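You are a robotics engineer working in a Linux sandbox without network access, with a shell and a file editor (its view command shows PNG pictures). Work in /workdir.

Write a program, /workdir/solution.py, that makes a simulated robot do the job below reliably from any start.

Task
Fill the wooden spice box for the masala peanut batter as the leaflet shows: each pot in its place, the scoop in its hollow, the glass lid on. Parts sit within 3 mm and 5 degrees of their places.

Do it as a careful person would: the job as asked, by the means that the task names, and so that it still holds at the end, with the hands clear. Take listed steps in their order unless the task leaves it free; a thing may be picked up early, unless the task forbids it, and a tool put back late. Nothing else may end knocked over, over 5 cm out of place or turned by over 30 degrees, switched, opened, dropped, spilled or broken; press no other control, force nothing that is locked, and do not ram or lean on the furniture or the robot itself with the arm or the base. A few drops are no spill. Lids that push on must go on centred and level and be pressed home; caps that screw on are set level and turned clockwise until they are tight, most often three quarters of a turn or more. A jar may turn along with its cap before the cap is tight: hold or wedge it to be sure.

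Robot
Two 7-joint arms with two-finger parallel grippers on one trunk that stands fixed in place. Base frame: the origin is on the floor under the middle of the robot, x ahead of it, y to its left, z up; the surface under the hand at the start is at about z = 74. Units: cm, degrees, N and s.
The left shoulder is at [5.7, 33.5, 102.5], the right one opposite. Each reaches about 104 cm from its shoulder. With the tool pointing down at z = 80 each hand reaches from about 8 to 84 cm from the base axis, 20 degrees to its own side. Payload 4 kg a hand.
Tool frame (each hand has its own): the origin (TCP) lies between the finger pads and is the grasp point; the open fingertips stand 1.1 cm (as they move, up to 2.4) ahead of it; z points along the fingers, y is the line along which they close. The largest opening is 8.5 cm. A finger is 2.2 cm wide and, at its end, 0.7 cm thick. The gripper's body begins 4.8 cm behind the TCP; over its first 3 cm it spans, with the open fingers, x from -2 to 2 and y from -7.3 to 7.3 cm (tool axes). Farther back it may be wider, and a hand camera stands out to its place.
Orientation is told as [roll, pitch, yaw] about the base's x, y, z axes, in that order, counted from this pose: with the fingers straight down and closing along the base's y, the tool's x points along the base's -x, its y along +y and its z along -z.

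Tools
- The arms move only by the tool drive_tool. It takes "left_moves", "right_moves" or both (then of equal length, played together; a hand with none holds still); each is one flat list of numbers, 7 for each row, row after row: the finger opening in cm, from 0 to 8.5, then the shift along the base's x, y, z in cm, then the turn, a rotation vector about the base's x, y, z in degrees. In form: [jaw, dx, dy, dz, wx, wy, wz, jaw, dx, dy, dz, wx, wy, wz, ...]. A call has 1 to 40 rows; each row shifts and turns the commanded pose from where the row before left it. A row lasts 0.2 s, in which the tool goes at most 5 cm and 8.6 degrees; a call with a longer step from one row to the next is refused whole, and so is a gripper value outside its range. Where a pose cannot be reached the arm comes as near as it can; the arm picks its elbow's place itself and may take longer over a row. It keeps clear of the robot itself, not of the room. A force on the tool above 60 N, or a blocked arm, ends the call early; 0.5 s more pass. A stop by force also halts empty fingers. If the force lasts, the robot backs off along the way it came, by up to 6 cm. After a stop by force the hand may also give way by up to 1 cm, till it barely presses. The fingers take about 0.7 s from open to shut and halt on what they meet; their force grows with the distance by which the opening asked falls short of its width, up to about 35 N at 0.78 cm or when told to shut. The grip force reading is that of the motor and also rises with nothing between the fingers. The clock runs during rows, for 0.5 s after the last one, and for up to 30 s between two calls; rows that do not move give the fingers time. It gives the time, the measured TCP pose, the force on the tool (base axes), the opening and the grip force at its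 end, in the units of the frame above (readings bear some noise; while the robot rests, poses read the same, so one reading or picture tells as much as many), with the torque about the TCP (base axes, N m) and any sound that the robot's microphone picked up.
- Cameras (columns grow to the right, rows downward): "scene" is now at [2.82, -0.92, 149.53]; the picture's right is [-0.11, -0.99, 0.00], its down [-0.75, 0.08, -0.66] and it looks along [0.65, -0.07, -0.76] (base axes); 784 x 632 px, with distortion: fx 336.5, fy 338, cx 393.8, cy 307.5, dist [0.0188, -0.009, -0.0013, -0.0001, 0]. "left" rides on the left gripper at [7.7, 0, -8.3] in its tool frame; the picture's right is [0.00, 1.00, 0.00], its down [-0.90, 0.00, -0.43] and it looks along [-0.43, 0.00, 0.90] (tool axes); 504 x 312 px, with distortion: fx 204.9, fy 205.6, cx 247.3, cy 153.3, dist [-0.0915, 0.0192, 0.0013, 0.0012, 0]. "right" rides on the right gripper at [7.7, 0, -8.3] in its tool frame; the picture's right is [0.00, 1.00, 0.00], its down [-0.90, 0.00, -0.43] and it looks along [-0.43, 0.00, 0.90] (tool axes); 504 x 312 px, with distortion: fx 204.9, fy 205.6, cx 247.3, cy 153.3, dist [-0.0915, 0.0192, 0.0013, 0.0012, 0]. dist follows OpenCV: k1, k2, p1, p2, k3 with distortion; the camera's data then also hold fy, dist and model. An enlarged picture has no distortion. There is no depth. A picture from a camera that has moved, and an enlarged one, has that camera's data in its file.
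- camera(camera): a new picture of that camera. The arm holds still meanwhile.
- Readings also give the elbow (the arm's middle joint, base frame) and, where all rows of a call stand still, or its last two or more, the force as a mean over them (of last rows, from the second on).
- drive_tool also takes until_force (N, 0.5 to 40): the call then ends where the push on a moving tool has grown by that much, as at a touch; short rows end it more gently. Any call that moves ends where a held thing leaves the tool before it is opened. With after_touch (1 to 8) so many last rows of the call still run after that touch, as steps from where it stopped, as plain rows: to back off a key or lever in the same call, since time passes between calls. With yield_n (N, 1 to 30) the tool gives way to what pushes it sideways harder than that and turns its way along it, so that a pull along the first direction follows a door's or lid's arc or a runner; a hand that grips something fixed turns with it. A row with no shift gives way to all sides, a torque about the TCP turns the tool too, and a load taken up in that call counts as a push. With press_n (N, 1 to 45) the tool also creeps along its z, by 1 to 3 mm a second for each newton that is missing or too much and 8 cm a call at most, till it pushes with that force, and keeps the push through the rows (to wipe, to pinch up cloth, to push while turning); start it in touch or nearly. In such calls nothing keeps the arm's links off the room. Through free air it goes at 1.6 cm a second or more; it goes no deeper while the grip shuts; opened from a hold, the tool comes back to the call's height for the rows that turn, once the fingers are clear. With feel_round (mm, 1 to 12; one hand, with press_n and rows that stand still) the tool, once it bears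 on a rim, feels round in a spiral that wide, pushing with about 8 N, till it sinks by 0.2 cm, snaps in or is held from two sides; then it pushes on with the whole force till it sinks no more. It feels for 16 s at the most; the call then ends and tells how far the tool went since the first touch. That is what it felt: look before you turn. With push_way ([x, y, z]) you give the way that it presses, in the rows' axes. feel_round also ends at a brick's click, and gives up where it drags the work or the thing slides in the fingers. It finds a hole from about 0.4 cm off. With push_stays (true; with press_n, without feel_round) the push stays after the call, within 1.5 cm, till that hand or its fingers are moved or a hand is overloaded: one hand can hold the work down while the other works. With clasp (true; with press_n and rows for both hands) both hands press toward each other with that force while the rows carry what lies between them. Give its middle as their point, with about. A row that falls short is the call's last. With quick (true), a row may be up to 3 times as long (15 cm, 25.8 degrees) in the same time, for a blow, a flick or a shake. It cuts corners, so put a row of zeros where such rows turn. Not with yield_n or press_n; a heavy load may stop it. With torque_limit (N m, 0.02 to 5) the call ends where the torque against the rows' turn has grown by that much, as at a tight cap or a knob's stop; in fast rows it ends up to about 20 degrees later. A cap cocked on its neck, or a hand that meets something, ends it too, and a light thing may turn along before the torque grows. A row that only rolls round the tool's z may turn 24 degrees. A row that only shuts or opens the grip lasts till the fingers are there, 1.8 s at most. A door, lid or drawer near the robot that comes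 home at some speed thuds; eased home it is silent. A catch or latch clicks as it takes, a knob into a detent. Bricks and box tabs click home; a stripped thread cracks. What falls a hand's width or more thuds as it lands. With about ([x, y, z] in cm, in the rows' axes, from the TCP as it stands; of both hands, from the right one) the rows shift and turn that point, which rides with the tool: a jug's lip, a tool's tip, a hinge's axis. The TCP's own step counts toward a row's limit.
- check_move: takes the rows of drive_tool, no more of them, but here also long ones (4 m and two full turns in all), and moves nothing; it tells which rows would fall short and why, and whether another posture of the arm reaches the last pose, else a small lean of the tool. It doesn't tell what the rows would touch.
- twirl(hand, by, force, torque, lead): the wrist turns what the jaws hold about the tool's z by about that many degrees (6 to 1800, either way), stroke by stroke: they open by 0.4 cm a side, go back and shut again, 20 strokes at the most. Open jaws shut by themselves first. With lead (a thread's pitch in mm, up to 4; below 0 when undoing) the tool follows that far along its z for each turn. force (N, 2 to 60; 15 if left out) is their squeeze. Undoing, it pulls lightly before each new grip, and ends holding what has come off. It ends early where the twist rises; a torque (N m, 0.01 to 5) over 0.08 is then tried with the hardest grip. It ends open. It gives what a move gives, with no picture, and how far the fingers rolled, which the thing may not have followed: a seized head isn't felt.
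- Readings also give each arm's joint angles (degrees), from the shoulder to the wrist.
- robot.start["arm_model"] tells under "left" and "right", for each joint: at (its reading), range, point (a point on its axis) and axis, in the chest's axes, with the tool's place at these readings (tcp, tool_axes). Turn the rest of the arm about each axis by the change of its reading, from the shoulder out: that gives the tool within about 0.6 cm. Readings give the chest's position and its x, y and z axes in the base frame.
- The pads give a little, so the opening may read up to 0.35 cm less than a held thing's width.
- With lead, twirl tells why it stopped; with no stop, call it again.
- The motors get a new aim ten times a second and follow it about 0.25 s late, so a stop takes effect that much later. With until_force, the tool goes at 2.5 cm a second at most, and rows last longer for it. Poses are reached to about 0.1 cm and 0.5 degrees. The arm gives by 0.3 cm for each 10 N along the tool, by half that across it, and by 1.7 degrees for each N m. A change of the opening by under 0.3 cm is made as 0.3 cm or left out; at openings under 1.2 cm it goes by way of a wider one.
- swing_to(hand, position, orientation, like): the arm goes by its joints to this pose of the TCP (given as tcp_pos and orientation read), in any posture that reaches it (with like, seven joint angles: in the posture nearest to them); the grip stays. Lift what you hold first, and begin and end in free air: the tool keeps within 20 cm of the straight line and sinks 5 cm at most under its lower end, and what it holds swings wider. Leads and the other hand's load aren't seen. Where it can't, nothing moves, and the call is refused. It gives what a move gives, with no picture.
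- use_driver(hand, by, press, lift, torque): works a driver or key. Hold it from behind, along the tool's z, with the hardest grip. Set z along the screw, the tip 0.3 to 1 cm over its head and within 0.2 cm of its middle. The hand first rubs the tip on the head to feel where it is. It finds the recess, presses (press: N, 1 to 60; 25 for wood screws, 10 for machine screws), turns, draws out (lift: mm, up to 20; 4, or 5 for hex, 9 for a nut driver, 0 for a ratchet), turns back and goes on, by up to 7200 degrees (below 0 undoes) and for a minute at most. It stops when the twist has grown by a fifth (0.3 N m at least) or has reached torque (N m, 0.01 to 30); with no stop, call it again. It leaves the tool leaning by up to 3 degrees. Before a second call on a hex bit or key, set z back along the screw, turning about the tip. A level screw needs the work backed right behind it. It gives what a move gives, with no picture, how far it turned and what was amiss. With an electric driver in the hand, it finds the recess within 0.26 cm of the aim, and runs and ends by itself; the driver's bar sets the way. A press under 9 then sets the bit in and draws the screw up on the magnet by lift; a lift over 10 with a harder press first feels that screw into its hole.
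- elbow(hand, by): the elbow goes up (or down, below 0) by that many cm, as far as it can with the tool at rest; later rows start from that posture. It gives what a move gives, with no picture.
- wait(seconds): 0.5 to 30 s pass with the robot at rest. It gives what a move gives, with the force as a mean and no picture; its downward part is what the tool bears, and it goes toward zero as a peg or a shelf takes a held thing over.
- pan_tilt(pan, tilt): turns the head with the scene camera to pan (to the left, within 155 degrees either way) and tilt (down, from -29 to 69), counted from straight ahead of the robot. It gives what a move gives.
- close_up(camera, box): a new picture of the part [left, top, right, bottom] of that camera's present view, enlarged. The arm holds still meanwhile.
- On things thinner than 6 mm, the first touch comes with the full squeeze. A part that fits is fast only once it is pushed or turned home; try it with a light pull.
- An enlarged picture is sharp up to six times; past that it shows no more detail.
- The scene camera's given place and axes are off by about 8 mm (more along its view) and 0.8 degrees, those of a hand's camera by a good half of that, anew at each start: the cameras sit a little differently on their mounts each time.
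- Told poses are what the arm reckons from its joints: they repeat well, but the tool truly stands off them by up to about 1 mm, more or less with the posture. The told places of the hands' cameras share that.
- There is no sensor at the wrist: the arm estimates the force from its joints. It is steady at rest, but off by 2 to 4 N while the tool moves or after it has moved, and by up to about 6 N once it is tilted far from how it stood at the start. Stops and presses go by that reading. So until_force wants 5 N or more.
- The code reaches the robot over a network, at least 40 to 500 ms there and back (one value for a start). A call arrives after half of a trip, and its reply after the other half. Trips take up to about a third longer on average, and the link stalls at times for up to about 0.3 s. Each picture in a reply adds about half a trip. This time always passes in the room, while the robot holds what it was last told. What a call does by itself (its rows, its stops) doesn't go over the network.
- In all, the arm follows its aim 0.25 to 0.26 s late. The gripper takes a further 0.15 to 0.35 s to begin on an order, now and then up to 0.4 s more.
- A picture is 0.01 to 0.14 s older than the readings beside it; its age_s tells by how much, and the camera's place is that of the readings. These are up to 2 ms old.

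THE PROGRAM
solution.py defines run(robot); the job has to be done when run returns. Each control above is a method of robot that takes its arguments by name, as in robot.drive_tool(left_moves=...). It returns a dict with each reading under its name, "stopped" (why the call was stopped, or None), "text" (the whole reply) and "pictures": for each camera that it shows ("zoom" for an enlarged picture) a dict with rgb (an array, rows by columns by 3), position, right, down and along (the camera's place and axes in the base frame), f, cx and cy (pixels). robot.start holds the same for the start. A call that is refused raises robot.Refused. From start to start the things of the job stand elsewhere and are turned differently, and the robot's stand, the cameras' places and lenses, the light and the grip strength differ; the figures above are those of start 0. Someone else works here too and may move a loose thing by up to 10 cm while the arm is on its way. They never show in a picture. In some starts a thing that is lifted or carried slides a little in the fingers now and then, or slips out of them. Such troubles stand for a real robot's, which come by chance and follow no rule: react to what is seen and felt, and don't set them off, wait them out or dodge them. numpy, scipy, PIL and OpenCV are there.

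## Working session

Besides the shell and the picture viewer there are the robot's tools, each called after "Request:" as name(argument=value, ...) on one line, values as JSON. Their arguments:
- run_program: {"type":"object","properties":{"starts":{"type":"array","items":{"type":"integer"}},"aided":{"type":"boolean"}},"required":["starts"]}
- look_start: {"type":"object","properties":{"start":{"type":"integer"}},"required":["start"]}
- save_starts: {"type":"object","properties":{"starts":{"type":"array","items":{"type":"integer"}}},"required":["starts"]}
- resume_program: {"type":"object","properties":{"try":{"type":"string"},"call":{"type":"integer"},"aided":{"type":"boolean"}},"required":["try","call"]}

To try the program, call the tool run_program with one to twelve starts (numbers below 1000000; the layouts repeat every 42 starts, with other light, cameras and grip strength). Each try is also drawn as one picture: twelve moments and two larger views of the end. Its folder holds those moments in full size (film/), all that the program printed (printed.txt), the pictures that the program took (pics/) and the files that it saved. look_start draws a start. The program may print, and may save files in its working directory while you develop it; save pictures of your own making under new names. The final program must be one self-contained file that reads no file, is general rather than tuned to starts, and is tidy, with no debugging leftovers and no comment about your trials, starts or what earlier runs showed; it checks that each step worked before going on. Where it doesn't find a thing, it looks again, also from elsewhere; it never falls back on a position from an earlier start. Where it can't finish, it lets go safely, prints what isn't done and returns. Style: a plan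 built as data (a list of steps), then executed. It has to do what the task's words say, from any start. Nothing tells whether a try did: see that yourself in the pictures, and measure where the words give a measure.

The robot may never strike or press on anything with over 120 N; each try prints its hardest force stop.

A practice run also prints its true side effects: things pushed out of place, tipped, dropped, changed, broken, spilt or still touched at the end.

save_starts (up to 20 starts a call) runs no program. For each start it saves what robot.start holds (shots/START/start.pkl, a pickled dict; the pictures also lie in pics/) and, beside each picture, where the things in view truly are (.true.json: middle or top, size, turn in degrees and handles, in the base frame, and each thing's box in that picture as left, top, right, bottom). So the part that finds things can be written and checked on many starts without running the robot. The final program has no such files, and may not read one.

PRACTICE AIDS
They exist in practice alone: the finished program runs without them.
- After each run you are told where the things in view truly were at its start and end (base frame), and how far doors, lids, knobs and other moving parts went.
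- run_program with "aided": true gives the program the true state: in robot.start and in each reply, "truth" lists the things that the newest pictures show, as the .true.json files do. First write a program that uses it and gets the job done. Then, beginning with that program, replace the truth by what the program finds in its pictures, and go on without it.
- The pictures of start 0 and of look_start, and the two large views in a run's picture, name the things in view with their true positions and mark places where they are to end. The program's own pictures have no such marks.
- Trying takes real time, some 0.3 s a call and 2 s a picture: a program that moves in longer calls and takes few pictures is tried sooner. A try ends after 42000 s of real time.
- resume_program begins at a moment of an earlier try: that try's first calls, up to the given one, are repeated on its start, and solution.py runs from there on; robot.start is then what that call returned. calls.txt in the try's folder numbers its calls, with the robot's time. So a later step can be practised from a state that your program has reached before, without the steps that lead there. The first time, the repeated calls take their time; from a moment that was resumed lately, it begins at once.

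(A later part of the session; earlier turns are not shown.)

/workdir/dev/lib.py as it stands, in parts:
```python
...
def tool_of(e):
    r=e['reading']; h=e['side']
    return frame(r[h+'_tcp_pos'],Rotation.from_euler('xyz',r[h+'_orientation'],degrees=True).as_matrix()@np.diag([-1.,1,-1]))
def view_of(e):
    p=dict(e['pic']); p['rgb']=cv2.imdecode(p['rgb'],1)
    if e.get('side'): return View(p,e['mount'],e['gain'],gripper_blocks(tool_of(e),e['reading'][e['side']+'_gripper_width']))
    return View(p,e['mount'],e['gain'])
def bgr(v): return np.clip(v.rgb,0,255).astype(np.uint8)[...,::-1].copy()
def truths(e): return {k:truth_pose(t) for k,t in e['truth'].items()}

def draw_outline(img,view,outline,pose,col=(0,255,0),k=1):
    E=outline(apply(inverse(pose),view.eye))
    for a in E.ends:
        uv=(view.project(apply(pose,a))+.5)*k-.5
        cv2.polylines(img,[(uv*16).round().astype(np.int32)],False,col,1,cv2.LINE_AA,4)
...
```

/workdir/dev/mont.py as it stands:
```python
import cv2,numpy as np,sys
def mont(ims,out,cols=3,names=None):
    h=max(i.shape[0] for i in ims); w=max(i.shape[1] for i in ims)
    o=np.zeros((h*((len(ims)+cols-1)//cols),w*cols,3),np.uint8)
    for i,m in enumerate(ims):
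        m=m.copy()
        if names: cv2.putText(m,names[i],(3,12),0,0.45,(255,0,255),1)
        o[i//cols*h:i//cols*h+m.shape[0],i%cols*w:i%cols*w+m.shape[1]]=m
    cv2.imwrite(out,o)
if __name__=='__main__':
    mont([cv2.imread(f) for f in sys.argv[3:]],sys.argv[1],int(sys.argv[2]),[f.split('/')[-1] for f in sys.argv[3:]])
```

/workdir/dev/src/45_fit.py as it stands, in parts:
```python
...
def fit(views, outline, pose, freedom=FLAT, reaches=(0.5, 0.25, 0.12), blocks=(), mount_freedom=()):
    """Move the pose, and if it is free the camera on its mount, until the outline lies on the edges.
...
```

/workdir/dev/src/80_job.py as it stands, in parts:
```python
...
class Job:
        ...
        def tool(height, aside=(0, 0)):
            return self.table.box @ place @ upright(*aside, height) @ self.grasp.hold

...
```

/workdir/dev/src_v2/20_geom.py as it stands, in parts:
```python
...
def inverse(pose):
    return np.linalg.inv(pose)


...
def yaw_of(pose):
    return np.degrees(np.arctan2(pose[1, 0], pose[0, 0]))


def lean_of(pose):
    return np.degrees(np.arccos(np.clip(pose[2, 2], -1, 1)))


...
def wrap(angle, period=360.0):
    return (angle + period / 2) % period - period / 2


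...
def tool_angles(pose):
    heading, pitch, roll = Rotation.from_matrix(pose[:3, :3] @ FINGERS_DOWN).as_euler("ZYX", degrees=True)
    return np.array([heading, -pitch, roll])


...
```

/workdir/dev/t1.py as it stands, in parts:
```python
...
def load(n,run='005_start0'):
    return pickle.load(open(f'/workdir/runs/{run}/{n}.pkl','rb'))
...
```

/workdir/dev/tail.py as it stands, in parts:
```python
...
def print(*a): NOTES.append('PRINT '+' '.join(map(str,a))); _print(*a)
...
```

```bash
cd /workdir/dev; cat src/60_arm.py src/70_grasp.py
```

```text
# ---------------------------------------------------------------- the arms and the head

CAMERA_AT, CAMERA_ALONG = np.array([7.7, 0, -8.3]), np.array([-0.43, 0, 0.903])
TOOL_AT_ZERO = np.diag([-1.0, 1.0, -1.0])
ELBOW_UP = [-30, 10, 0, 100, 0, 65, 0]
TRAVEL_Z = 87.0


class Trouble(Exception):
    """A part of a step did not work."""


def enlarged(robot, camera, pixels, size):
    """A close-up that holds the given pixels."""
    low, high = pixels.min(0), pixels.max(0)
    half = size / 2 * np.clip(((high - low) / size).max(), 0.15, 1.0)
    middle = np.clip((low + high) / 2, half, size - half)
    box = np.concatenate([middle - half, middle + half]).round().astype(int).tolist()
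    return robot.close_up(camera=camera, box=box)["pictures"]["zoom"]


class Head:
    """The scene camera."""

    def __init__(self, robot):
        self.robot, self.mount = robot, np.eye(4)
        self.lens = View(robot.start["pictures"]["scene"])
        self.gain = white_balance(robot.start["pictures"]["scene"])

    def shift(self, by):
        """From now on, place everything that is seen that much farther."""
        self.mount = inverse(self.lens.told) @ frame(by) @ self.lens.told @ self.mount

    def sweep(self):
        """Close-ups of the table, each with the stretch of y that it shows well."""
        strips = []
        for y in range(-56, 57, 28):
            pixels = self.lens.project(CORNERS * (21, 27, 3) + (67, y, TABLE_Z + 3))
            view = View(enlarged(self.robot, "scene", pixels, self.lens.size), self.mount, self.gain)
            strips.append((view, (y - 16 if y > -56 else TABLE_Y[0], y + 16 if y < 56 else TABLE_Y[1])))
        return strips


class Arm:
    """One arm. pose is what it last read, aim what it was last commanded as far as that is known."""

    def __init__(self, robot, side):
        self.robot, self.side, self.reading = robot, side, robot.start
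        self.sign = 1 if side == "left" else -1
        model = robot.start["arm_model"][side]
        chest = frame(robot.start["chest position"], np.array(robot.start["chest axes"]).T)
        shoulder, elbow, wrist = (np.array(model["point"][i]) for i in (1, 3, 5))
        self.shoulder = apply(chest, shoulder)
        self.links = [np.linalg.norm(v) for v in (elbow - shoulder, wrist - elbow, model["tcp"] - wrist)]
        self.rest = frame((42, 54 * self.sign, 104), tool_axes(25 * self.sign, 5))
        self.lens = View(robot.start["pictures"][side])
        self.gain = white_balance(robot.start["pictures"][side])
        self.camera = inverse(self.pose) @ self.lens.told
        self.mount = np.eye(4)
        self.aim, self.jaw = self.pose, 8.5

    @property
    def pose(self):
        turn = Rotation.from_euler("xyz", self.reading[self.side + "_orientation"], degrees=True)
        return frame(self.reading[self.side + "_tcp_pos"], turn.as_matrix() @ TOOL_AT_ZERO)

    @property
    def width(self):
        return self.reading[self.side + "_gripper_width"]

    def grips(self, width):
        """Whether the fingers are shut on something that wide."""
        return abs(self.width - width) < 0.4 and self.width > self.jaw + 0.4

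    def strain(self, pose):
        """How awkward a pose is with the elbow up: 0 is easy, 1 or more is out of bounds."""
        upper, fore, hand = self.links
        span = pose[:3, 3] - hand * pose[:3, 2] - self.shoulder
        length = np.linalg.norm(span)
        if not 30 < length < upper + fore - 0.5:
            return 9.0
        line, level = span / length, unit(np.cross((0, 0, 1), span))
        foot = (upper ** 2 - fore ** 2 + length ** 2) / (2 * length)
        forearm = unit(span - foot * line - np.sqrt(upper ** 2 - foot ** 2) * np.cross(line, level))
        hinge = unit(np.cross(forearm, pose[:3, 2]))
        bend, twist, spin = np.degrees(np.arccos(np.clip(
            [forearm @ pose[:3, 2], hinge @ level, -hinge @ pose[:3, 1]], -1, 1)))
        return max(0.0, 1 - (upper + fore - 1.5 - length) / 5, 1 - (bend - 14) / 20, 1 - (110 - bend) / 20,
                   1 - (115 - twist) / 45, 1 - (155 - spin) / 50)

    def bearing(self, point):
        way = point - self.shoulder
        return np.degrees(np.arctan2(way[1], way[0]))

    def state_of(self, pose):
        """Place and angles, with the heading counted so that the wrist never turns through its stop."""
        angles, ahead = tool_angles(pose), self.bearing(pose[:3, 3])
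        angles[0] = ahead + wrap(angles[0] - ahead)
        return np.concatenate([pose[:3, 3], angles])

    def path(self, poses, stride, turn, start=None, eased=True):
        """Poses a row apart that lead through the given ones."""
        path, state = [], self.state_of(self.aim if start is None else start)
        for goal in map(self.state_of, poses):
            change = goal - state
            rows = max(np.linalg.norm(change[:3]) / stride, np.linalg.norm(change[3:]) / turn, 0.01)
            rates = np.ones(int(np.ceil(rows)))
            if eased and rows > 1:
                rates = np.concatenate([[0.4], rates, [0.4]])
            for share in np.cumsum(rates) / rates.sum():
                between = state + share * change
                path.append(frame(between[:3], tool_axes(*between[3:])))
            state = goal
        return path

    def moves(self, path):
        rows = [[self.jaw, *(b[:3, 3] - a[:3, 3]),
                 *Rotation.from_matrix(b[:3, :3] @ a[:3, :3].T).as_rotvec(degrees=True)]
                for a, b in zip([self.aim] + path, path)]
        return {self.side + "_moves": [round(float(number), 5) for row in rows for number in row]}

    def drive(self, path, **options):
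        """Follow the path a row for each pose; returns why that was stopped, or None."""
        for first in range(0, len(path), 40):
            part = path[first:first + 40]
            self.reading = self.robot.drive_tool(**self.moves(part), **options)
            if self.reading["stopped"]:
                self.aim = self.pose
                return self.reading["stopped"]
            left = inverse(part[-1]) @ self.pose
            six = np.concatenate([left[:3, 3], Rotation.from_matrix(left[:3, :3]).as_rotvec(degrees=True)])
            # Small leftovers are mostly the joints' play, which differs from move to move.
            small = np.linalg.norm(six[:3]) < 0.35 and np.linalg.norm(six[3:]) < 1.3
            self.aim = part[-1] @ nudge(six * (0.3 if small else 1))
        return None

    def move(self, *poses, stride=4.0):
        """Go through free air."""
        stopped = self.drive(self.path(poses, stride, 7.0) + [poses[-1]])
        if stopped or apart(self.pose, poses[-1]) > 0.8:
            raise Trouble(f"the {self.side} arm did not get where it was sent ({stopped})")

    def feel(self, pose, stride=0.45):
        """Go on to the pose until something is touched; says whether it was."""
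        return bool(self.drive(self.path([pose], stride, 3.0, eased=False), until_force=8.0))

    def set_jaw(self, jaw):
        self.jaw = float(np.clip(jaw, 0, 8.5))
        self.drive([self.aim] * 3)

    def rise(self, to=TRAVEL_Z):
        if self.pose[2, 3] < to - 0.5:
            top = raised(self.aim, to - self.aim[2, 3])
            self.drive(self.path([top], 2.0, 7.0) + [top])

    def can_follow(self, poses):
        reply = self.robot.check_move(**self.moves(self.path(poses, 60.0, 45.0, eased=False)))
        return "fall short" not in reply["text"]

    def go_to_rest(self):
        """Get out of the way of the other arm and of the scene camera."""
        if apart(self.pose, self.rest) < 1:
            return
        self.rise()
        if self.pose[2, 3] < 95:
            way = self.pose[:2, 3] - self.shoulder[:2]
            nearer = self.shoulder[:2] + unit(way) * min(np.linalg.norm(way), 54)
            self.drive(self.path([frame((*nearer, 97), tool_axes(self.bearing(self.pose[:3, 3]), 10))], 4.0, 7.0))
        turn = Rotation.from_matrix(self.rest[:3, :3] @ TOOL_AT_ZERO).as_euler("xyz", degrees=True)
        try:
            self.reading = self.robot.swing_to(hand=self.side, position=self.rest[:3, 3].tolist(),
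                                               orientation=turn.tolist(), like=ELBOW_UP)
            self.aim = self.pose
        except self.robot.Refused:
            self.drive(self.path([self.rest], 4.0, 7.0))

    def viewpoint(self, target, distance, turn=0.0, tilt=25.0):
        """An easy pose from which the camera sees the target from about that far and that side, and its cost."""
        ahead, options = self.bearing(target), []
        for less, lean, back in itertools.product((1, 0.8, 0.6), range(10, 46, 5), range(-4, 15, 2)):
            axes = tool_axes(ahead + turn * less, lean)
            seen = target - back * upright(yaw=ahead)[:3, 0]
            pose = frame(seen - axes @ (CAMERA_AT + distance * CAMERA_ALONG), axes)
            cost = 2 * self.strain(pose) ** 2 + 2 * (1 - less) + abs(lean - tilt) / 30 + abs(back - 3) / 12
            options.append((cost, pose))
        return min(options, key=lambda option: option[0])

    def look(self, around=None):
        """A picture from the hand camera, enlarged on the given points if there are any."""
        if around is None:
            picture = self.robot.camera(camera=self.side)["pictures"][self.side]
        else:
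            pixels = self.lens.project(around, self.pose @ self.camera @ self.mount)
            picture = enlarged(self.robot, self.side, pixels, self.lens.size)
        return View(picture, self.mount, self.gain, gripper_blocks(self.pose, self.width))


# ---------------------------------------------------------------- choosing a grasp

# width: what the fingers close on; jaws: openings to come in with, the best first;
# turns: the turns about z that leave the part as it was; hover: how far over its grasp the hand looks;
# depth: how deep it goes into its place; play: how far it may shift and turn in the fingers.
Kind = namedtuple("Kind", "width jaws turns hover depth play")
KINDS = {
    "pot": Kind(2 * POT_HALF, (7.2, 6.6, 6.1, 5.6), (0, 90, 180, 270), 7.0, BOX_TOP - CELL_FLOOR,
                (0.3, 0.2, 0.3, 0.2, 1.5, 0.5)),
    "scoop": Kind(1.15, (3.8, 3.0, 2.2), (0,), 8.5, BOX_TOP - HOLLOW_FLOOR, (0.3, 0.2, 0.1, 0.5, 1.5, 3)),
    "lid": Kind(2 * KNOB_RADIUS, (5.5, 4.0), (0, 180), 7.0, BOX_TOP - LEDGE, LOOSE),
}
CARRY_Z = TABLE_Z + 8.3
# Ways in which a part may have slid in the fingers, in the tool frame.
SLIDES = [nudge((x, 0, z + 1, 0, pitch, 0)) @ frame((0, 0, -1)) for x, z, pitch in (
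    (0, 0, 0), (0, 0.7, 0), (0.6, 0, 0), (-0.6, 0, 0), (0, 0, 12), (0, 0, -12), (0, 0, 26), (0, 0, -26))]
# part is the part's pose, hold the tool's pose in that frame, turn the part's turn in its place.
Grasp = namedtuple("Grasp", "cost arm name part hold jaw turn")


def holds(kind):
    """The tool poses, in the part's frame, at which it can be held."""
    headings, tilts, lowest, middle = {
        "pot": ((0,), range(0, 51, 5), POT_HEIGHT - 2.05, (0, 0, POT_HEIGHT - 0.8)),
        "scoop": ((0, 180), range(0, 36, 5), 0.7, (-0.4, 0, 1.2)),
        "lid": (range(0, 180, 15), range(5, 36, 5), LID_RIM + 0.3, (0, 0, KNOB_TOP - 0.6)),
    }[kind]
    for heading, tilt in itertools.product(headings, tilts):
        axes = tool_axes(heading, tilt)
        tip_height = lowest + 1.1 * abs(axes[2, 0])
        to_tip = (tip_height - middle[2]) / axes[2, 2]
        yield frame(middle + (to_tip - fingertip(KINDS[kind].width)) * axes[:, 2], axes)


def carried(part):
    """The part's pose at the height at which it passes over everything else."""
    return raised(part, CARRY_Z - part[2, 3])


def route(kind, hold, part, goal):
    """The tool's poses from over the part to its goal."""
    return [part @ upright(z=KINDS[kind].hover) @ hold, part @ hold, carried(part) @ hold,
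            carried(goal) @ hold, goal @ hold]


def best_jaw(kind, tool, others):
    """The opening that leaves the most room on both sides of the fingers, and that room."""
    others = [b for b in others if np.linalg.norm(b.pose[:3, 3] - tool[:3, 3]) < 16 + b.half.max()]
    choices = []
    for jaw in KINDS[kind].jaws:
        room = min(gap(apply(tool, gripper_points(jaw)), others), (jaw - KINDS[kind].width) / 2)
        choices.append((round(room, 1), jaw))
    return max(choices)


def grasps(arms, name, pose, goal, others):
    """The ways in which one arm can take the part from its pose to the goal, the easiest first."""
    kind, found = kind_of(name), []
    for side, hold in itertools.product(KINDS[kind].turns, holds(kind)):
        part, room = pose @ upright(yaw=side), None
        for arm in arms:
            taking = max(map(arm.strain, route(kind, hold, part, goal)[:3]))
            for turn in KINDS[kind].turns if taking < 1 else ():
                poses = route(kind, hold, part, goal @ upright(yaw=turn))
                putting = max(map(arm.strain, poses[3:]))
                if putting >= 1:
                    continue
                between = max(map(arm.strain, arm.path(poses[3:4], 12, 35, poses[2], eased=False)))
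                room, jaw = best_jaw(kind, part @ hold, others) if room is None else (room, jaw)
                if between < 1.3 and room >= 0.1:
                    swing = abs(arm.state_of(poses[3])[3] - arm.state_of(poses[2])[3])
                    cost = (taking ** 2 + putting ** 2 + 0.5 * between ** 2 + 2.5 * max(0, 0.9 - room) ** 2
                            + ((tool_angles(hold)[1] - 18) / 40) ** 2 + swing / 900)
                    found.append(Grasp(cost, arm, name, part, hold, jaw, turn))
    return sorted(found, key=lambda grasp: grasp.cost)
```

```bash
cd /workdir/dev; cat src/80_job.py
```

```text
# ---------------------------------------------------------------- knowing where things are

class Table:
    """What is known of the things, and the ways to find out more."""

    def __init__(self, robot):
        self.head = Head(robot)
        self.arms = [Arm(robot, "left"), Arm(robot, "right")]
        self.loose = {}
        self.seated = {}
        self.mistakes = []

    @property
    def box(self):
        return self.loose["box"]

    def blocks(self, but=None):
        seated = {name: self.box @ pose for name, pose in self.seated.items() if "box" in self.loose and but != "box"}
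        return blocks_of({**self.loose, **seated}, but)

    def screens(self, name):
        """What may hide a thing from a camera."""
        return self.blocks(but=name) if name != "lid" else []

    def outline(self, name):
        return assembly({"box": np.eye(4), **self.seated}) if name == "box" else outline_of(name)

    def clear_for(self, arm=None):
        """Send the arms to rest, but for the given one."""
        for other in self.arms:
            if other is not arm:
                other.go_to_rest()

    def overview(self):
        self.clear_for()
        return self.head.sweep()

    def spot(self, name, strips):
        """Note the likeliest place of a thing in the pictures."""
        outline, z = self.outline(name), TABLE_Z if name == "box" else LOOSE_Z
        seen = [sighting([view], name, outline, guess) for view, ys in strips
                for guess in search(view, name, outline, (TABLE_X, ys), z)]
        wrong = [pose for other, pose in self.mistakes if other == name]
        pose = proven(name, [one for one in seen if all(apart(one.pose, place) > 3 for place in wrong)], -0.4)
        if pose is not None:
            self.loose[name] = levelled(pose)

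    def find(self, name):
        """Look for a thing that is missing: with the scene camera, then from the hands."""
        self.spot(name, self.overview())
        for arm, y, x in itertools.product(self.arms, (0, 28, 56), (58, 76)):
            if name in self.loose:
                return
            self.clear_for(arm)
            arm.move(arm.viewpoint(np.array([x, y * arm.sign, TABLE_Z]), 32)[1])
            self.spot(name, [(arm.look(), TABLE_Y)])
        if name not in self.loose:
            self.mistakes.clear()
            raise Trouble(f"the {name} is nowhere to be seen")

    def observe(self, view, name):
        """Measure a thing and its neighbours in a hand camera's picture; says whether it was there."""
        pose = locate(view, name, self.outline(name), self.loose[name], 14, self.screens(name))
        if pose is None:
            return False
        self.loose[name] = pose
        for other, near in self.loose.items():
            if other not in (name, "box", "lid") and apart(near, pose) < 14:
                near = locate(view, other, outline_of(other), near, 4, self.screens(other), 0.4)
                self.loose[other] = self.loose[other] if near is None else near
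        return True

    def examine(self, name):
        """Measure a thing from several sides with a hand camera, and forget the place if it isn't there."""
        middle = np.array([*self.loose[name][:2, 3], TABLE_Z + 4])
        arm = min(self.arms, key=lambda one: one.viewpoint(middle, 27)[0])
        self.clear_for(arm)
        arm.jaw, views = 8.5, []
        for offset in ((0, 0, 0), (-6, 10, 0), (-6, -10, 0), (9, 0, 0)):
            arm.move(arm.viewpoint(apply(upright(*middle, arm.bearing(middle)), offset), 27)[1])
            views.append(arm.look())
        pose = locate_fallen(views, name, self.outline(name), self.loose[name], 14, self.screens(name))
        if pose is None:
            self.mistakes.append((name, self.loose.pop(name)))
            raise Trouble(f"the {name} is not where it seemed to be")
        self.loose[name] = pose

    def track_box(self, view, cover):
        """Follow the box in a picture in which the given blocks cover some of it."""
        near, far = (fit([view], self.outline("box"), self.box, (by, by, 0.1, 0.1, 0.1, 3 * by), reaches, cover)
                     for by, reaches in ((0.3, (0.4, 0.25, 0.12)), (2, (1.6, 1.0, 0.6, 0.4, 0.25, 0.12))))
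        found = far if far.count > 1.2 * near.count + 3 else near
        if found.support < 0.28:
            del self.loose["box"]
            raise Trouble("the box is not where it was")
        if found.count >= 15:
            self.loose["box"] = levelled(found.pose)

    def calibrate(self, arm):
        """Find how the hand camera sits on its mount from three pictures of the box."""
        self.clear_for(arm)
        views = []
        for turn, tilt in ((-55, 35), (0, 25), (55, 35)):
            arm.move(arm.viewpoint(apply(self.box, (0, 0, BOX_TOP)), 27, turn, tilt)[1])
            views.append(arm.look())
        fits = [fit(views, box_outline, guess, (3, 3, 0.05, 0.002, 0.002, 20), (0.9, 0.6, 0.4, 0.25, 0.12),
                    mount_freedom=(0.4,) * 6)
                for guess in search(views[1], "box", box_outline, self.box[:2, 3:] + (-15, 15), TABLE_Z)]
        found = max(fits, key=lambda one: one.support, default=None)
        if found is None or found.support < 0.76:
            self.loose.pop("box")
            raise Trouble(f"the {arm.side} camera could not be checked on the box")
        arm.mount, self.loose["box"] = arm.mount @ found.mount, levelled(found.pose)

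    def survey(self):
        """Make the three cameras agree on the box, then find the parts."""
        self.find("box")
        middle = (CELL_MIDDLE, 0, BOX_TOP)
        rough = apply(self.box, middle)
        for arm in self.arms:
            self.calibrate(arm)
        error = apply(self.box, middle) - rough
        if np.linalg.norm(error) < 5:
            self.head.shift(error)
        strips = self.overview()
        for step in PLAN:
            self.spot(step.name, strips)

    def free_places(self, radius):
        """Places on the table or a tray with nothing within the radius, each with its room to spare."""
        views = [view for view, _ in self.overview()]
        taken = self.blocks() + (part_blocks("box", self.loose["lid"]) if "lid" in self.loose else [])
        places = []
        for tone, z, rim in (("table", TABLE_Z, 0.0), ("tray", TABLE_Z + TRAY_FLOOR, 1.2)):
            spots = grid((44, 90), (-60, 60), 0.5, z)
            alike = np.max([view.sample(view.project(spots), view.tone(tone)) * view.inside(view.project(spots))
                            for view in views], 0)
            bare = np.pad(cv2.medianBlur(alike, 3) > 0.3, 1).astype(np.uint8)
            room = cv2.distanceTransform(bare, cv2.DIST_L2, 5)[1:-1, 1:-1] * 0.5 - rim
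            for _ in range(10):
                best = np.unravel_index(room.argmax(), room.shape)
                spare = min(room[best], gap(spots[best][None], taken)) - radius
                if spare > 0:
                    places.append((spots[best], spare))
                room[np.linalg.norm(spots - spots[best], axis=2) < 5] = 0
        return places


# ---------------------------------------------------------------- moving the parts

class Job:
    """Carries out the plan's steps.

    grasp is the grasp under way, failed the tool poses that did not work for this step,
    and stands the places from which parts were first taken.
    """

    def __init__(self, robot):
        self.table = Table(robot)
        self.troubles = (Trouble, robot.Refused)
        self.grasp = None
        self.failed = []
        self.stands = {}

    def options(self, name, goal):
        """The grasps that lead to the goal; those like one that failed count as harder."""
        table = self.table
        found = grasps(table.arms, name, table.loose[name], goal, table.blocks(but=name))
        found = [one._replace(cost=one.cost + 0.5 * sum(
            turn_between(one.part @ one.hold, tool) < 25 for tool in self.failed)) for one in found]
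        return sorted(found, key=lambda one: one.cost)

    def reach_for(self, name, goal):
        """Hover over the part until there is a grasp that suits what the hand's camera shows."""
        kind, looked = kind_of(name), None
        for _ in range(5):
            options = self.options(name, goal)[:40]
            routes = [route(kind, one.hold, one.part, goal @ upright(yaw=one.turn)) for one in options]
            at_hand = [one.arm is looked and one.cost < options[0].cost + 0.4 and apart(poses[0], looked.pose) < 4.5
                       and turn_between(poses[0], looked.pose) < 20 for one, poses in zip(options, routes)]
            for ready, grasp, poses in sorted(zip(at_hand, options, routes), key=lambda choice: not choice[0])[:12]:
                self.table.clear_for(grasp.arm)
                if grasp.arm.can_follow(poses):
                    break
            else:
                return None
            grasp.arm.jaw = grasp.jaw
            grasp.arm.move(poses[0])
            if ready:
                return grasp
            looked = grasp.arm
            if not self.table.observe(looked.look(), name):
                self.table.examine(name)
        raise Trouble("no grasp suits it")

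    def descend(self):
        """Lower the open fingers round the part."""
        arm, tool = self.grasp.arm, self.grasp.part @ self.grasp.hold
        if arm.feel(tool) and apart(arm.pose, tool) > 0.4:
            self.failed.append(tool)
            raise Trouble("the fingers met something on the way down")

    def take(self, grasp):
        """Go down round the part, see that it is still there, grip it and lift it."""
        arm, name, self.grasp = grasp.arm, grasp.name, grasp
        self.descend()
        part = proven(name, [sighting([arm.look()], name, outline_of(name), grasp.part, self.table.screens(name))])
        if part is None or apart(part, grasp.part) > 1.0:
            raise Trouble("it is not between the fingers")
        if apart(part, grasp.part) > 0.25:
            self.grasp = grasp = grasp._replace(part=part)
            self.descend()
        width = KINDS[kind_of(name)].width
        arm.set_jaw(width - 1.0)
        if not arm.grips(width):
            self.failed.append(arm.pose)
            raise Trouble("the fingers did not get it")
        self.stands.setdefault(name, levelled(grasp.part))
        arm.move(carried(grasp.part) @ grasp.hold, stride=2.0)
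        self.check_grip()

    def check_grip(self):
        if not self.grasp.arm.grips(KINDS[kind_of(self.grasp.name)].width):
            raise Trouble("it slipped out of the fingers")

    def held_pose(self):
        return self.grasp.arm.pose @ inverse(self.grasp.hold)

    def measure_hold(self, view):
        """See how the part sits in the fingers now."""
        arm, name, hold, guess = self.grasp.arm, self.grasp.name, self.grasp.hold, self.held_pose()
        kind, outline = kind_of(name), partial(held_outline, name)
        if kind != "lid":
            half = (3.4, 3.4, 2.5) if kind == "pot" else (6.5, 2.5, 1)
            view = arm.look(apply(guess, (CORNERS + (0, 0, 1)) * half))
        fits = [fit([view], outline, arm.pose @ slide @ inverse(hold), np.multiply(KINDS[kind].play, 3),
                    (0.6, 0.4, 0.25, 0.12)) for slide in SLIDES]
        rough = max(fits, key=lambda one: one.support + 0.05 * (one is fits[0])).pose
        turned = turn_between(rough, guess) > 6
        start = rough if turned else frame(((rough - guess) @ hold)[:3, 3]) @ guess
        found = fit([view], outline, start, KINDS[kind].play, (0.2, 0.12))
        if found.support < 0.3:
            raise Trouble("it can't be made out in the fingers")
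        self.grasp = self.grasp._replace(hold=inverse(found.pose) @ arm.pose)
        if turned:
            raise Trouble("it has turned in the fingers")

    def align(self):
        """Measure the held part and the box with the same camera."""
        self.check_grip()
        view = self.grasp.arm.look()
        self.measure_hold(view)
        self.table.track_box(view, part_blocks(self.grasp.name, self.held_pose()))

    def insert(self, step):
        """Bring the held part over its place and lower it until it is home; if it catches, try a little aside."""
        arm, depth = self.grasp.arm, KINDS[step.kind].depth
        place = seat(step) @ upright(yaw=self.grasp.turn)
        low, high = depth + 0.7, CARRY_Z - (self.table.box @ place)[2, 3]

        def tool(height, aside=(0, 0)):
            return self.table.box @ place @ upright(*aside, height) @ self.grasp.hold

        def short():
            return arm.pose[2, 3] - tool(0)[2, 3]

        arm.move(tool(high), stride=3.0)
        self.align()
        arm.move(tool(high))
        if arm.feel(tool(low)) and short() > low + 0.5:
            raise Trouble("something is in the way over its place")
        for aside in ((0, 0), (-0.18, 0), (0.18, 0), (0, 0.18), (0, -0.18)):
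            self.align()
            arm.move(tool(low, aside))
            for _ in range(3):
                if not arm.feel(tool(-0.6, aside), stride=0.25) or short() < 0.3:
                    break
            self.check_grip()
            if short() < max(0.4, depth / 3):
                return
            arm.move(raised(arm.aim, low - short()))
        raise Trouble("it does not go home")

    def release(self):
        arm, kind = self.grasp.arm, KINDS[kind_of(self.grasp.name)]
        arm.set_jaw(kind.width + 0.7)
        arm.rise(arm.pose[2, 3] + kind.hover)
        self.grasp = None

    def set_down(self, place):
        """Stand the held part at a free place."""
        arm, hold = self.grasp.arm, self.grasp.hold
        arm.rise((carried(self.held_pose()) @ hold)[2, 3])
        arm.move(carried(place) @ hold, stride=3.0)
        arm.feel(raised(place @ hold, -0.8))
        self.table.loose[self.grasp.name] = levelled(self.held_pose())
        self.release()

    def relay(self, step):
        """No grasp leads to the part's place: first stand it, or a pot that hems it in, somewhere else."""
        table = self.table
        part = table.loose[step.name]
        if (grasps(table.arms, step.name, part, part, [])
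                and not grasps(table.arms, step.name, part, part, table.blocks(but=step.name))):
            pots = [other for other in PLAN if other.kind == "pot" and other is not step and other.name in table.loose]
            step = min(pots, key=lambda other: apart(table.loose[other.name], part), default=step)
        radius, yaws = {"pot": (3.9, (0, 45)), "scoop": (5.9, range(0, 360, 45)), "lid": (17, (0,))}[step.kind]
        others, choices = table.blocks(but=step.name), []
        for (spot, spare), yaw in itertools.product(table.free_places(radius), yaws):
            place = upright(*spot, yaw)
            onward = grasps(table.arms, step.name, place, table.box @ seat(step), others)
            there = onward and grasps(table.arms, step.name, table.loose[step.name], place, others)
            if there:
                put = place @ upright(yaw=there[0].turn) @ there[0].hold
                room = min(best_jaw(step.kind, put, others)[0], spare)
                choices.append((there[0].cost + onward[0].cost + 3 * max(0, 1 - room), place))
        for _, place in sorted(choices, key=lambda choice: choice[0])[:3]:
            grasp = self.reach_for(step.name, place)
            if grasp:
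                self.take(grasp)
                self.set_down(place @ upright(yaw=grasp.turn))
                return
        raise Trouble("neither arm can bring it to its place")

    def is_home(self, step, arm):
        """Look whether the part sits in its place."""
        table, view, name = self.table, arm.look(), step.name
        table.loose[name] = table.box @ seat(step)
        table.track_box(view, part_blocks(name, table.loose[name]))
        place = table.box @ seat(step)
        freedom, shift = {"pot": (LEVEL, 0.7), "scoop": (FLAT, 0.24), "lid": (LOOSE, 0.4)}[step.kind]
        pose = proven(name, [sighting([view], name, outline_of(name), place, table.screens(name), freedom)], -0.3)
        return pose is not None and apart(pose, place) < shift and turn_between(pose, place) < 4

    def attempt(self, step):
        """Take the part, put it into its place and check it."""
        table = self.table
        fallen = self.let_go()
        if fallen:
            table.examine(fallen)
        for name in ("box", step.name):
            if name not in table.loose:
                table.find(name)
                table.examine(name)
        grasp = self.reach_for(step.name, table.box @ seat(step))
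        if grasp is None:
            table.examine(step.name)
            if not self.options(step.name, table.box @ seat(step)):
                self.relay(step)
            grasp = self.reach_for(step.name, table.box @ seat(step))
        if grasp is None:
            raise Trouble("no arm can take it")
        self.take(grasp)
        self.insert(step)
        self.release()
        grasp.arm.set_jaw(8.5)
        if not self.is_home(step, grasp.arm):
            raise Trouble("it does not look seated")
        del table.loose[step.name]
        table.seated[step.name] = seat(step)

    def best_stand(self):
        """The known stand on which the held part is set down most easily."""
        arm, name, hold = self.grasp.arm, self.grasp.name, self.grasp.hold
        kind, others = KINDS[kind_of(name)], self.table.blocks(but=name)
        body = np.vstack([apply(pose, CORNERS * half) for pose, half in part_blocks(name, np.eye(4))])
        points = np.vstack([body, apply(hold, gripper_points(kind.width + 0.7))])

        def cost(place):
            return (arm.strain(place @ hold) + arm.strain(carried(place) @ hold) + apart(place, arm.pose) / 80
                    + turn_between(place @ hold, arm.pose) / 400 + 5 * max(0, 0.5 - gap(apply(place, points), others)))

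        return min((stand @ upright(yaw=turn) for other, stand in self.stands.items() for turn in kind.turns
                    if kind_of(other) == kind_of(name)), key=cost)

    def let_go(self):
        """After a trouble: set down what is still held and get the fingers clear; says if something has fallen."""
        if self.grasp is None:
            return None
        arm, name = self.grasp.arm, self.grasp.name
        width = KINDS[kind_of(name)].width
        if arm.grips(width):
            self.stands.setdefault(name, levelled(self.grasp.part))
            self.set_down(self.best_stand())
            return None
        fallen = arm.jaw < width
        self.table.loose[name] = levelled(self.held_pose()) if fallen else self.grasp.part
        arm.set_jaw(max(arm.jaw, min(self.grasp.jaw, width + 0.7)))
        arm.rise()
        self.grasp = None
        return name if fallen else None

    def persist(self, label, action, times):
        """Try something until it has worked; says whether it has."""
        self.failed = []
        for _ in range(times):
            try:
                action()
                return True
            except self.troubles as trouble:
                print(f"{label}: {trouble}")
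        return False


def run(robot):
    job, left = Job(robot), list(PLAN)
    if job.persist("survey", job.table.survey, 3):
        while left and job.persist(left[0].name, partial(job.attempt, left[0]), 7):
            left.pop(0)
    job.persist("letting go", job.let_go, 3)
    job.persist("drawing back", job.table.clear_for, 3)
    print("Not done: " + ", ".join(step.name for step in left) if left else "The spice box is filled and shut.")
```

View /workdir/start0/pics/000_scene.png

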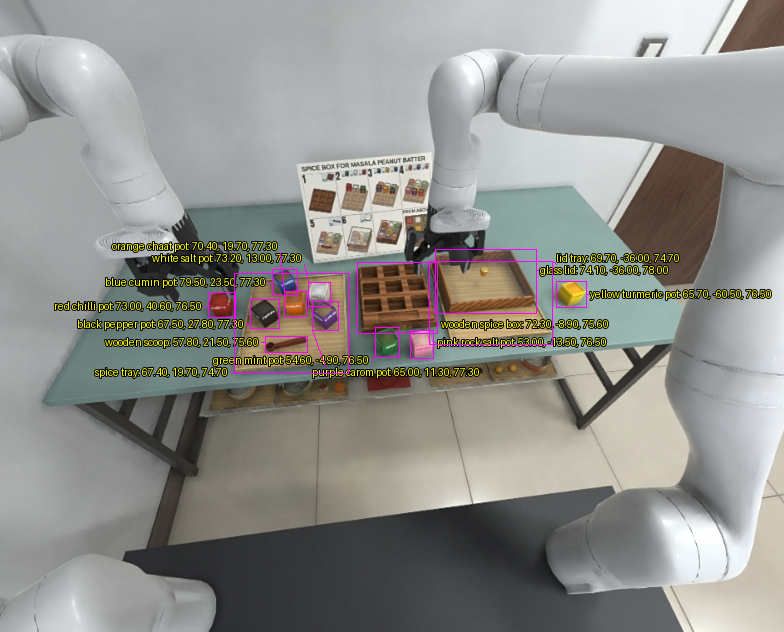

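```bash
cd /workdir/dev; cat lib.py; cat d1.py; cat k9.py; cat v4.py; cat ed.py; ls ../runs
```

```text
import glob,sys,pickle,json,cv2,numpy as np
sys.path.insert(0,'/workdir/dev')
from mont import mont
for f in sorted(glob.glob('/workdir/dev/src/[1-8]*.py')): exec(compile(open(f).read(),f,'exec'))
def truth_pose(t):
    n=t['name']; yaw=t['yaw']+(90 if ('box' in n or 'lid' in n) else 0)
    return upright(t['centre'][0],t['centre'][1],t['foot_top_z'][0],yaw)
def short(n):
    return n.split()[0] if n.endswith('pot') else (n.replace(' ','_') if 'tray' in n else n.split()[-1])
def start_of(s):
    d=pickle.load(open(f'/workdir/shots/{s}/start.pkl','rb')); T={}
    for c in ('scene','left','right'):
        for t in json.load(open(f'/workdir/shots/{s}/pics/000_{c}.true.json'))['things']: T[short(t['name'])]=truth_pose(t)
    return d,T
def draw_blocks(img,view,blocks,col=(0,255,0),k=1):
    for pose,half in blocks:
        P=apply(pose,CORNERS*half)
        for i,j in itertools.combinations(range(8),2):
            if np.abs(CORNERS[i]-CORNERS[j]).sum()==2:
                uv=(view.project(np.linspace(P[i],P[j],6))+.5)*k-.5
                cv2.polylines(img,[(uv*16).round().astype(np.int32)],False,col,1,cv2.LINE_AA,4)
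def log_of(run):
    L=pickle.load(open(f'/workdir/runs/{run}/log.pkl','rb'))
    for e in L: e.setdefault('mount',None); e['mount']=np.eye(4) if e['mount'] is None else e['mount']
    G={}
    for e in L:
        if e['cam'] not in G and e['cam']!='zoom':
            p=dict(e['pic']); p['rgb']=cv2.imdecode(p['rgb'],1); G[e['cam']]=white_balance(p)
        e['gain']=G[e.get('side') or ('scene' if e['cam']=='zoom' else e['cam'])]
    return L
def tool_of(e):
    r=e['reading']; h=e['side']
    return frame(r[h+'_tcp_pos'],Rotation.from_euler('xyz',r[h+'_orientation'],degrees=True).as_matrix()@np.diag([-1.,1,-1]))
def view_of(e):
    p=dict(e['pic']); p['rgb']=cv2.imdecode(p['rgb'],1)
    if e.get('side'): return View(p,e['mount'],e['gain'],gripper_blocks(tool_of(e),e['reading'][e['side']+'_gripper_width']))
    return View(p,e['mount'],e['gain'])
def bgr(v): return np.clip(v.rgb,0,255).astype(np.uint8)[...,::-1].copy()
def truths(e): return {k:truth_pose(t) for k,t in e['truth'].items()}

def draw_outline(img,view,outline,pose,col=(0,255,0),k=1):
    E=outline(apply(inverse(pose),view.eye))
    for a in E.ends:
        uv=(view.project(apply(pose,a))+.5)*k-.5
        cv2.polylines(img,[(uv*16).round().astype(np.int32)],False,col,1,cv2.LINE_AA,4)
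def draw_matches(img,m,col=(255,0,255),k=1):
    for p in m.pixels: cv2.circle(img,tuple((((p+.5)*k-.5)*16).round().astype(int).tolist()),24,col,-1,cv2.LINE_AA,4)
def six(p): return np.concatenate([p[:3,3],Rotation.from_matrix(p[:3,:3]).as_rotvec(degrees=True)])
RUNS=['006_start8']+[f'007_start{s}' for s in (0,1,3,4,9,10)]
NAMES=['box']+[s.name for s in PLAN]
POTS=[s.name for s in PLAN[:9]]
np.set_printoptions(linewidth=200,suppress=True,precision=2)
from lib import *
import os
D=[]
for run in sorted(r for r in os.listdir('/workdir/runs') if r[:3]>='011' and os.path.exists(f'/workdir/runs/{r}/log.pkl')):
    L=log_of(run)
    for i,e in enumerate(L):
        if e['tag'].startswith('measure_hold') and e['truth']:
            D.append(dict(run=run,i=i,name=e['name'],zoom=e,wide=L[i-1],take=[x for x in L[:i] if x['tag'].startswith('take')][-1]))
pickle.dump(D,open('H.pkl','wb')); print(len(D))
from lib import *
D=[d for d in pickle.load(open('H.pkl','rb')) if d['name']=='scoop']
class A: pass
def run_measure(e,hold,wide):
    j=Job.__new__(Job); a=A(); a.pose=tool_of(e); a.look=lambda *x: view_of(e); j.grasp=Grasp(0,a,e['name'],None,hold,0,0)
    try: j.measure_hold(view_of(wide)); m=''
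    except Trouble as t: m=str(t)
    p=j.held_pose(); T=truths(e)[e['name']]
    print(e['name'],(p-T)[:3,3],round(wrap(yaw_of(p)-yaw_of(T),180),1),round(lean_of(p),1),e['truth'][e['name']]['tilt'],m)
for d in D: run_measure(d['zoom'],d['take']['hold'],d['wide'])
for run in('011_start44','011_start52','012_start47','012_start48','012_start63'):
    L=log_of(run); t=[e for e in L if e['name']=='lid' and e['tag']=='take'][-1]
    for e in L:
        if e['name']=='lid' and e['tag'].startswith('align'): run_measure(e,t['hold'],e)
from lib import *
run=sys.argv[1]; L=log_of(run); ims=[]
for i in map(int,sys.argv[2:]):
    e=L[i]; v=view_of(e); im=bgr(v); t=e['truth'].get(e['name'],{})
    print(i,e['name'],e['tag'],e['side'],t.get('centre'),t.get('yaw'),'tilt',t.get('tilt'))
    im=cv2.resize(im,(504,312))
    cv2.putText(im,str(i),(5,20),0,.6,(0,255,255),2); ims.append(im)
while len(ims)%3: ims.append(ims[0]*0)
cv2.imwrite('/tmp/v.png',np.vstack([np.hstack(ims[i:i+3]) for i in range(0,len(ims),3)]))
def sub(f,a,b):
    f='/workdir/dev/'+f
    s=open(f).read(); assert s.count(a)==1,(f,s.count(a),a); open(f,'w').write(s.replace(a,b))
002_start1
004_start0
005_start0
006_start8
007_start0
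007_start1
007_start10
007_start3
007_start4
007_start9
008_start42
008_start44
009_start84
009_start85
009_start86
009_start87
009_start88
009_start89
009_start90
009_start91
009_start92
009_start93
009_start94
009_start95
010_start44
010_start52
011_start44
011_start52
012_start10
012_start43
012_start45
012_start47
012_start48
012_start63
```

```bash
cd /workdir/dev; cat > k10.py <<'E'
from lib import *
D=[d for d in pickle.load(open('H.pkl','rb')) if d['name']=='scoop']
ims=[]
for d in D:
    e=d['zoom']; hold=d['take']['hold']; v=view_of(e); tool=tool_of(e); guess=tool@inverse(hold); T=truths(e)['scoop']
    print(d['run'],d['i'],'guess err',(guess-T)[:3,3],round(wrap(yaw_of(guess)-yaw_of(T),180),1),round(lean_of(guess),1),'true tilt',e['truth']['scoop']['tilt'],e['truth']['scoop']['centre'],e['truth']['scoop']['foot_top_z'], 'head',tool_angles(hold).round())
    ol=partial(held_outline,'scoop')
    for play,re in (((0.3,0.2,0.1,0.5,1.5,3),(0.6,0.4,.25,.12)),((0.9,0.6,0.3,0.5,1.5,9),(0.6,0.4,.25,.12)),((0.6,0.2,0.1,0.5,1,3),(0.6,0.4,.25,.12))):
        f=fit([v],ol,guess,play,re); p=f.pose
        print('     ',(p-T)[:3,3],round(wrap(yaw_of(p)-yaw_of(T),180),1),round(lean_of(p),1),round(f.support,2),f.count)
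    im=bgr(v); draw_outline(im,v,ol,p); ims.append(cv2.resize(im,(504,312)))
while len(ims)%3: ims.append(ims[0]*0)
cv2.imwrite('/tmp/v.png',np.vstack([np.hstack(ims[i:i+3]) for i in range(0,len(ims),3)]))
E
python k10.py
```

```text
011_start44 94 guess err [ 0.07  0.15 -0.02] -0.6 0.2 true tilt 0 [62.6, -18.8, 83.1] [82.3, 84.0] head [180.  20.   0.]
      [0.15 0.   0.07] -0.0 0.3 0.82 27
      [0.14 0.01 0.12] 0.0 0.3 0.85 28
      [0.14 0.   0.06] -0.0 0.3 0.88 29
011_start44 96 guess err [ 0.03  0.23 -0.03] -0.0 1.0 true tilt 1 [62.6, -18.7, 78.8] [77.9, 79.6] head [180.  20.   0.]
      [0.1  0.12 0.12] 0.2 1.1 0.79 26
      [0.11 0.13 0.19] 0.3 1.7 0.79 26
      [0.1  0.11 0.12] 0.2 1.1 0.7 23
011_start52 85 guess err [ 0.05 -0.14 -0.06] -0.2 0.1 true tilt 0 [63.6, -9.5, 83.1] [82.3, 83.9] head [180.  20.   0.]
      [ 0.03 -0.1  -0.02] 0.0 0.5 0.85 28
      [ 0.03 -0.1  -0.01] 0.0 0.5 0.82 27
      [ 0.03 -0.1  -0.01] -0.0 0.4 0.88 29
011_start52 87 guess err [ 0.02 -0.15  0.03] -0.2 0.5 true tilt 1 [63.6, -9.8, 78.6] [77.7, 79.4] head [180.  20.   0.]
      [-0.03 -0.07  0.06] -0.3 1.4 0.7 23
      [-0.03 -0.07  0.07] -0.4 1.4 0.67 22
      [-0.03 -0.07  0.05] -0.4 1.1 0.64 21
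012_start47 95 guess err [0.02 0.16 0.23] 0.0 0.1 true tilt 2 [63.3, -17.6, 83.1] [82.0, 84.1] head [180.  15.   0.]
      [-0.06 -0.09  0.3 ] -0.4 1.4 0.72 23
      [-0.06 -0.08  0.49] -0.3 0.9 0.69 22
      [-0.06 -0.05  0.24] -0.5 0.2 0.69 22
012_start47 97 guess err [-0.03  0.23  0.17] -0.5 0.1 true tilt 2 [63.4, -17.5, 78.7] [77.7, 79.7] head [180.  15.   0.]
      [-0.11 -0.01  0.16] -1.5 0.4 0.62 20
      [-0.09 -0.05  0.31] -1.1 1.2 0.75 24
      [-0.09 -0.01  0.17] -1.0 0.3 0.75 24
012_start48 94 guess err [-0.02  0.15 -0.05] 0.2 0.2 true tilt 0 [61.7, -6.2, 83.2] [82.3, 84.0] head [180.  25.   0.]
      [0.   0.16 0.03] -0.3 1.6 0.7 23
      [0.01 0.09 0.31] -0.1 0.2 0.79 26
      [0.01 0.15 0.04] -0.2 0.9 0.73 24
012_start48 96 guess err [-0.03  0.12  0.03] 0.2 1.6 true tilt 1 [61.8, -6.2, 78.9] [77.9, 79.8] head [180.  25.   0.]
      [0.02 0.12 0.22] -0.5 1.6 0.7 23
      [0.01 0.13 0.33] -0.5 0.7 0.67 22
      [0.01 0.12 0.24] -0.4 1.5 0.67 22
012_start63 102 guess err [-0.02  0.03 -0.02] 0.5 0.3 true tilt 0 [63.9, -17.0, 83.2] [82.3, 84.0] head [180.  20.   0.]
      [-0.    0.07  0.07] 0.6 0.3 0.75 24
      [-0.    0.08  0.1 ] 0.6 0.1 0.78 25
      [-0.01  0.07  0.07] 0.6 0.3 0.75 24
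012_start63 104 guess err [-0.03 -0.   -0.08] 0.4 0.3 true tilt 0 [64.0, -16.9, 78.7] [77.9, 79.5] head [180.  20.   0.]
      [ 0.02 -0.    0.01] 0.7 0.4 0.88 28
      [0.02 0.01 0.05] 0.7 0.7 0.88 28
      [ 0.02 -0.    0.01] 0.7 0.4 0.88 28
```

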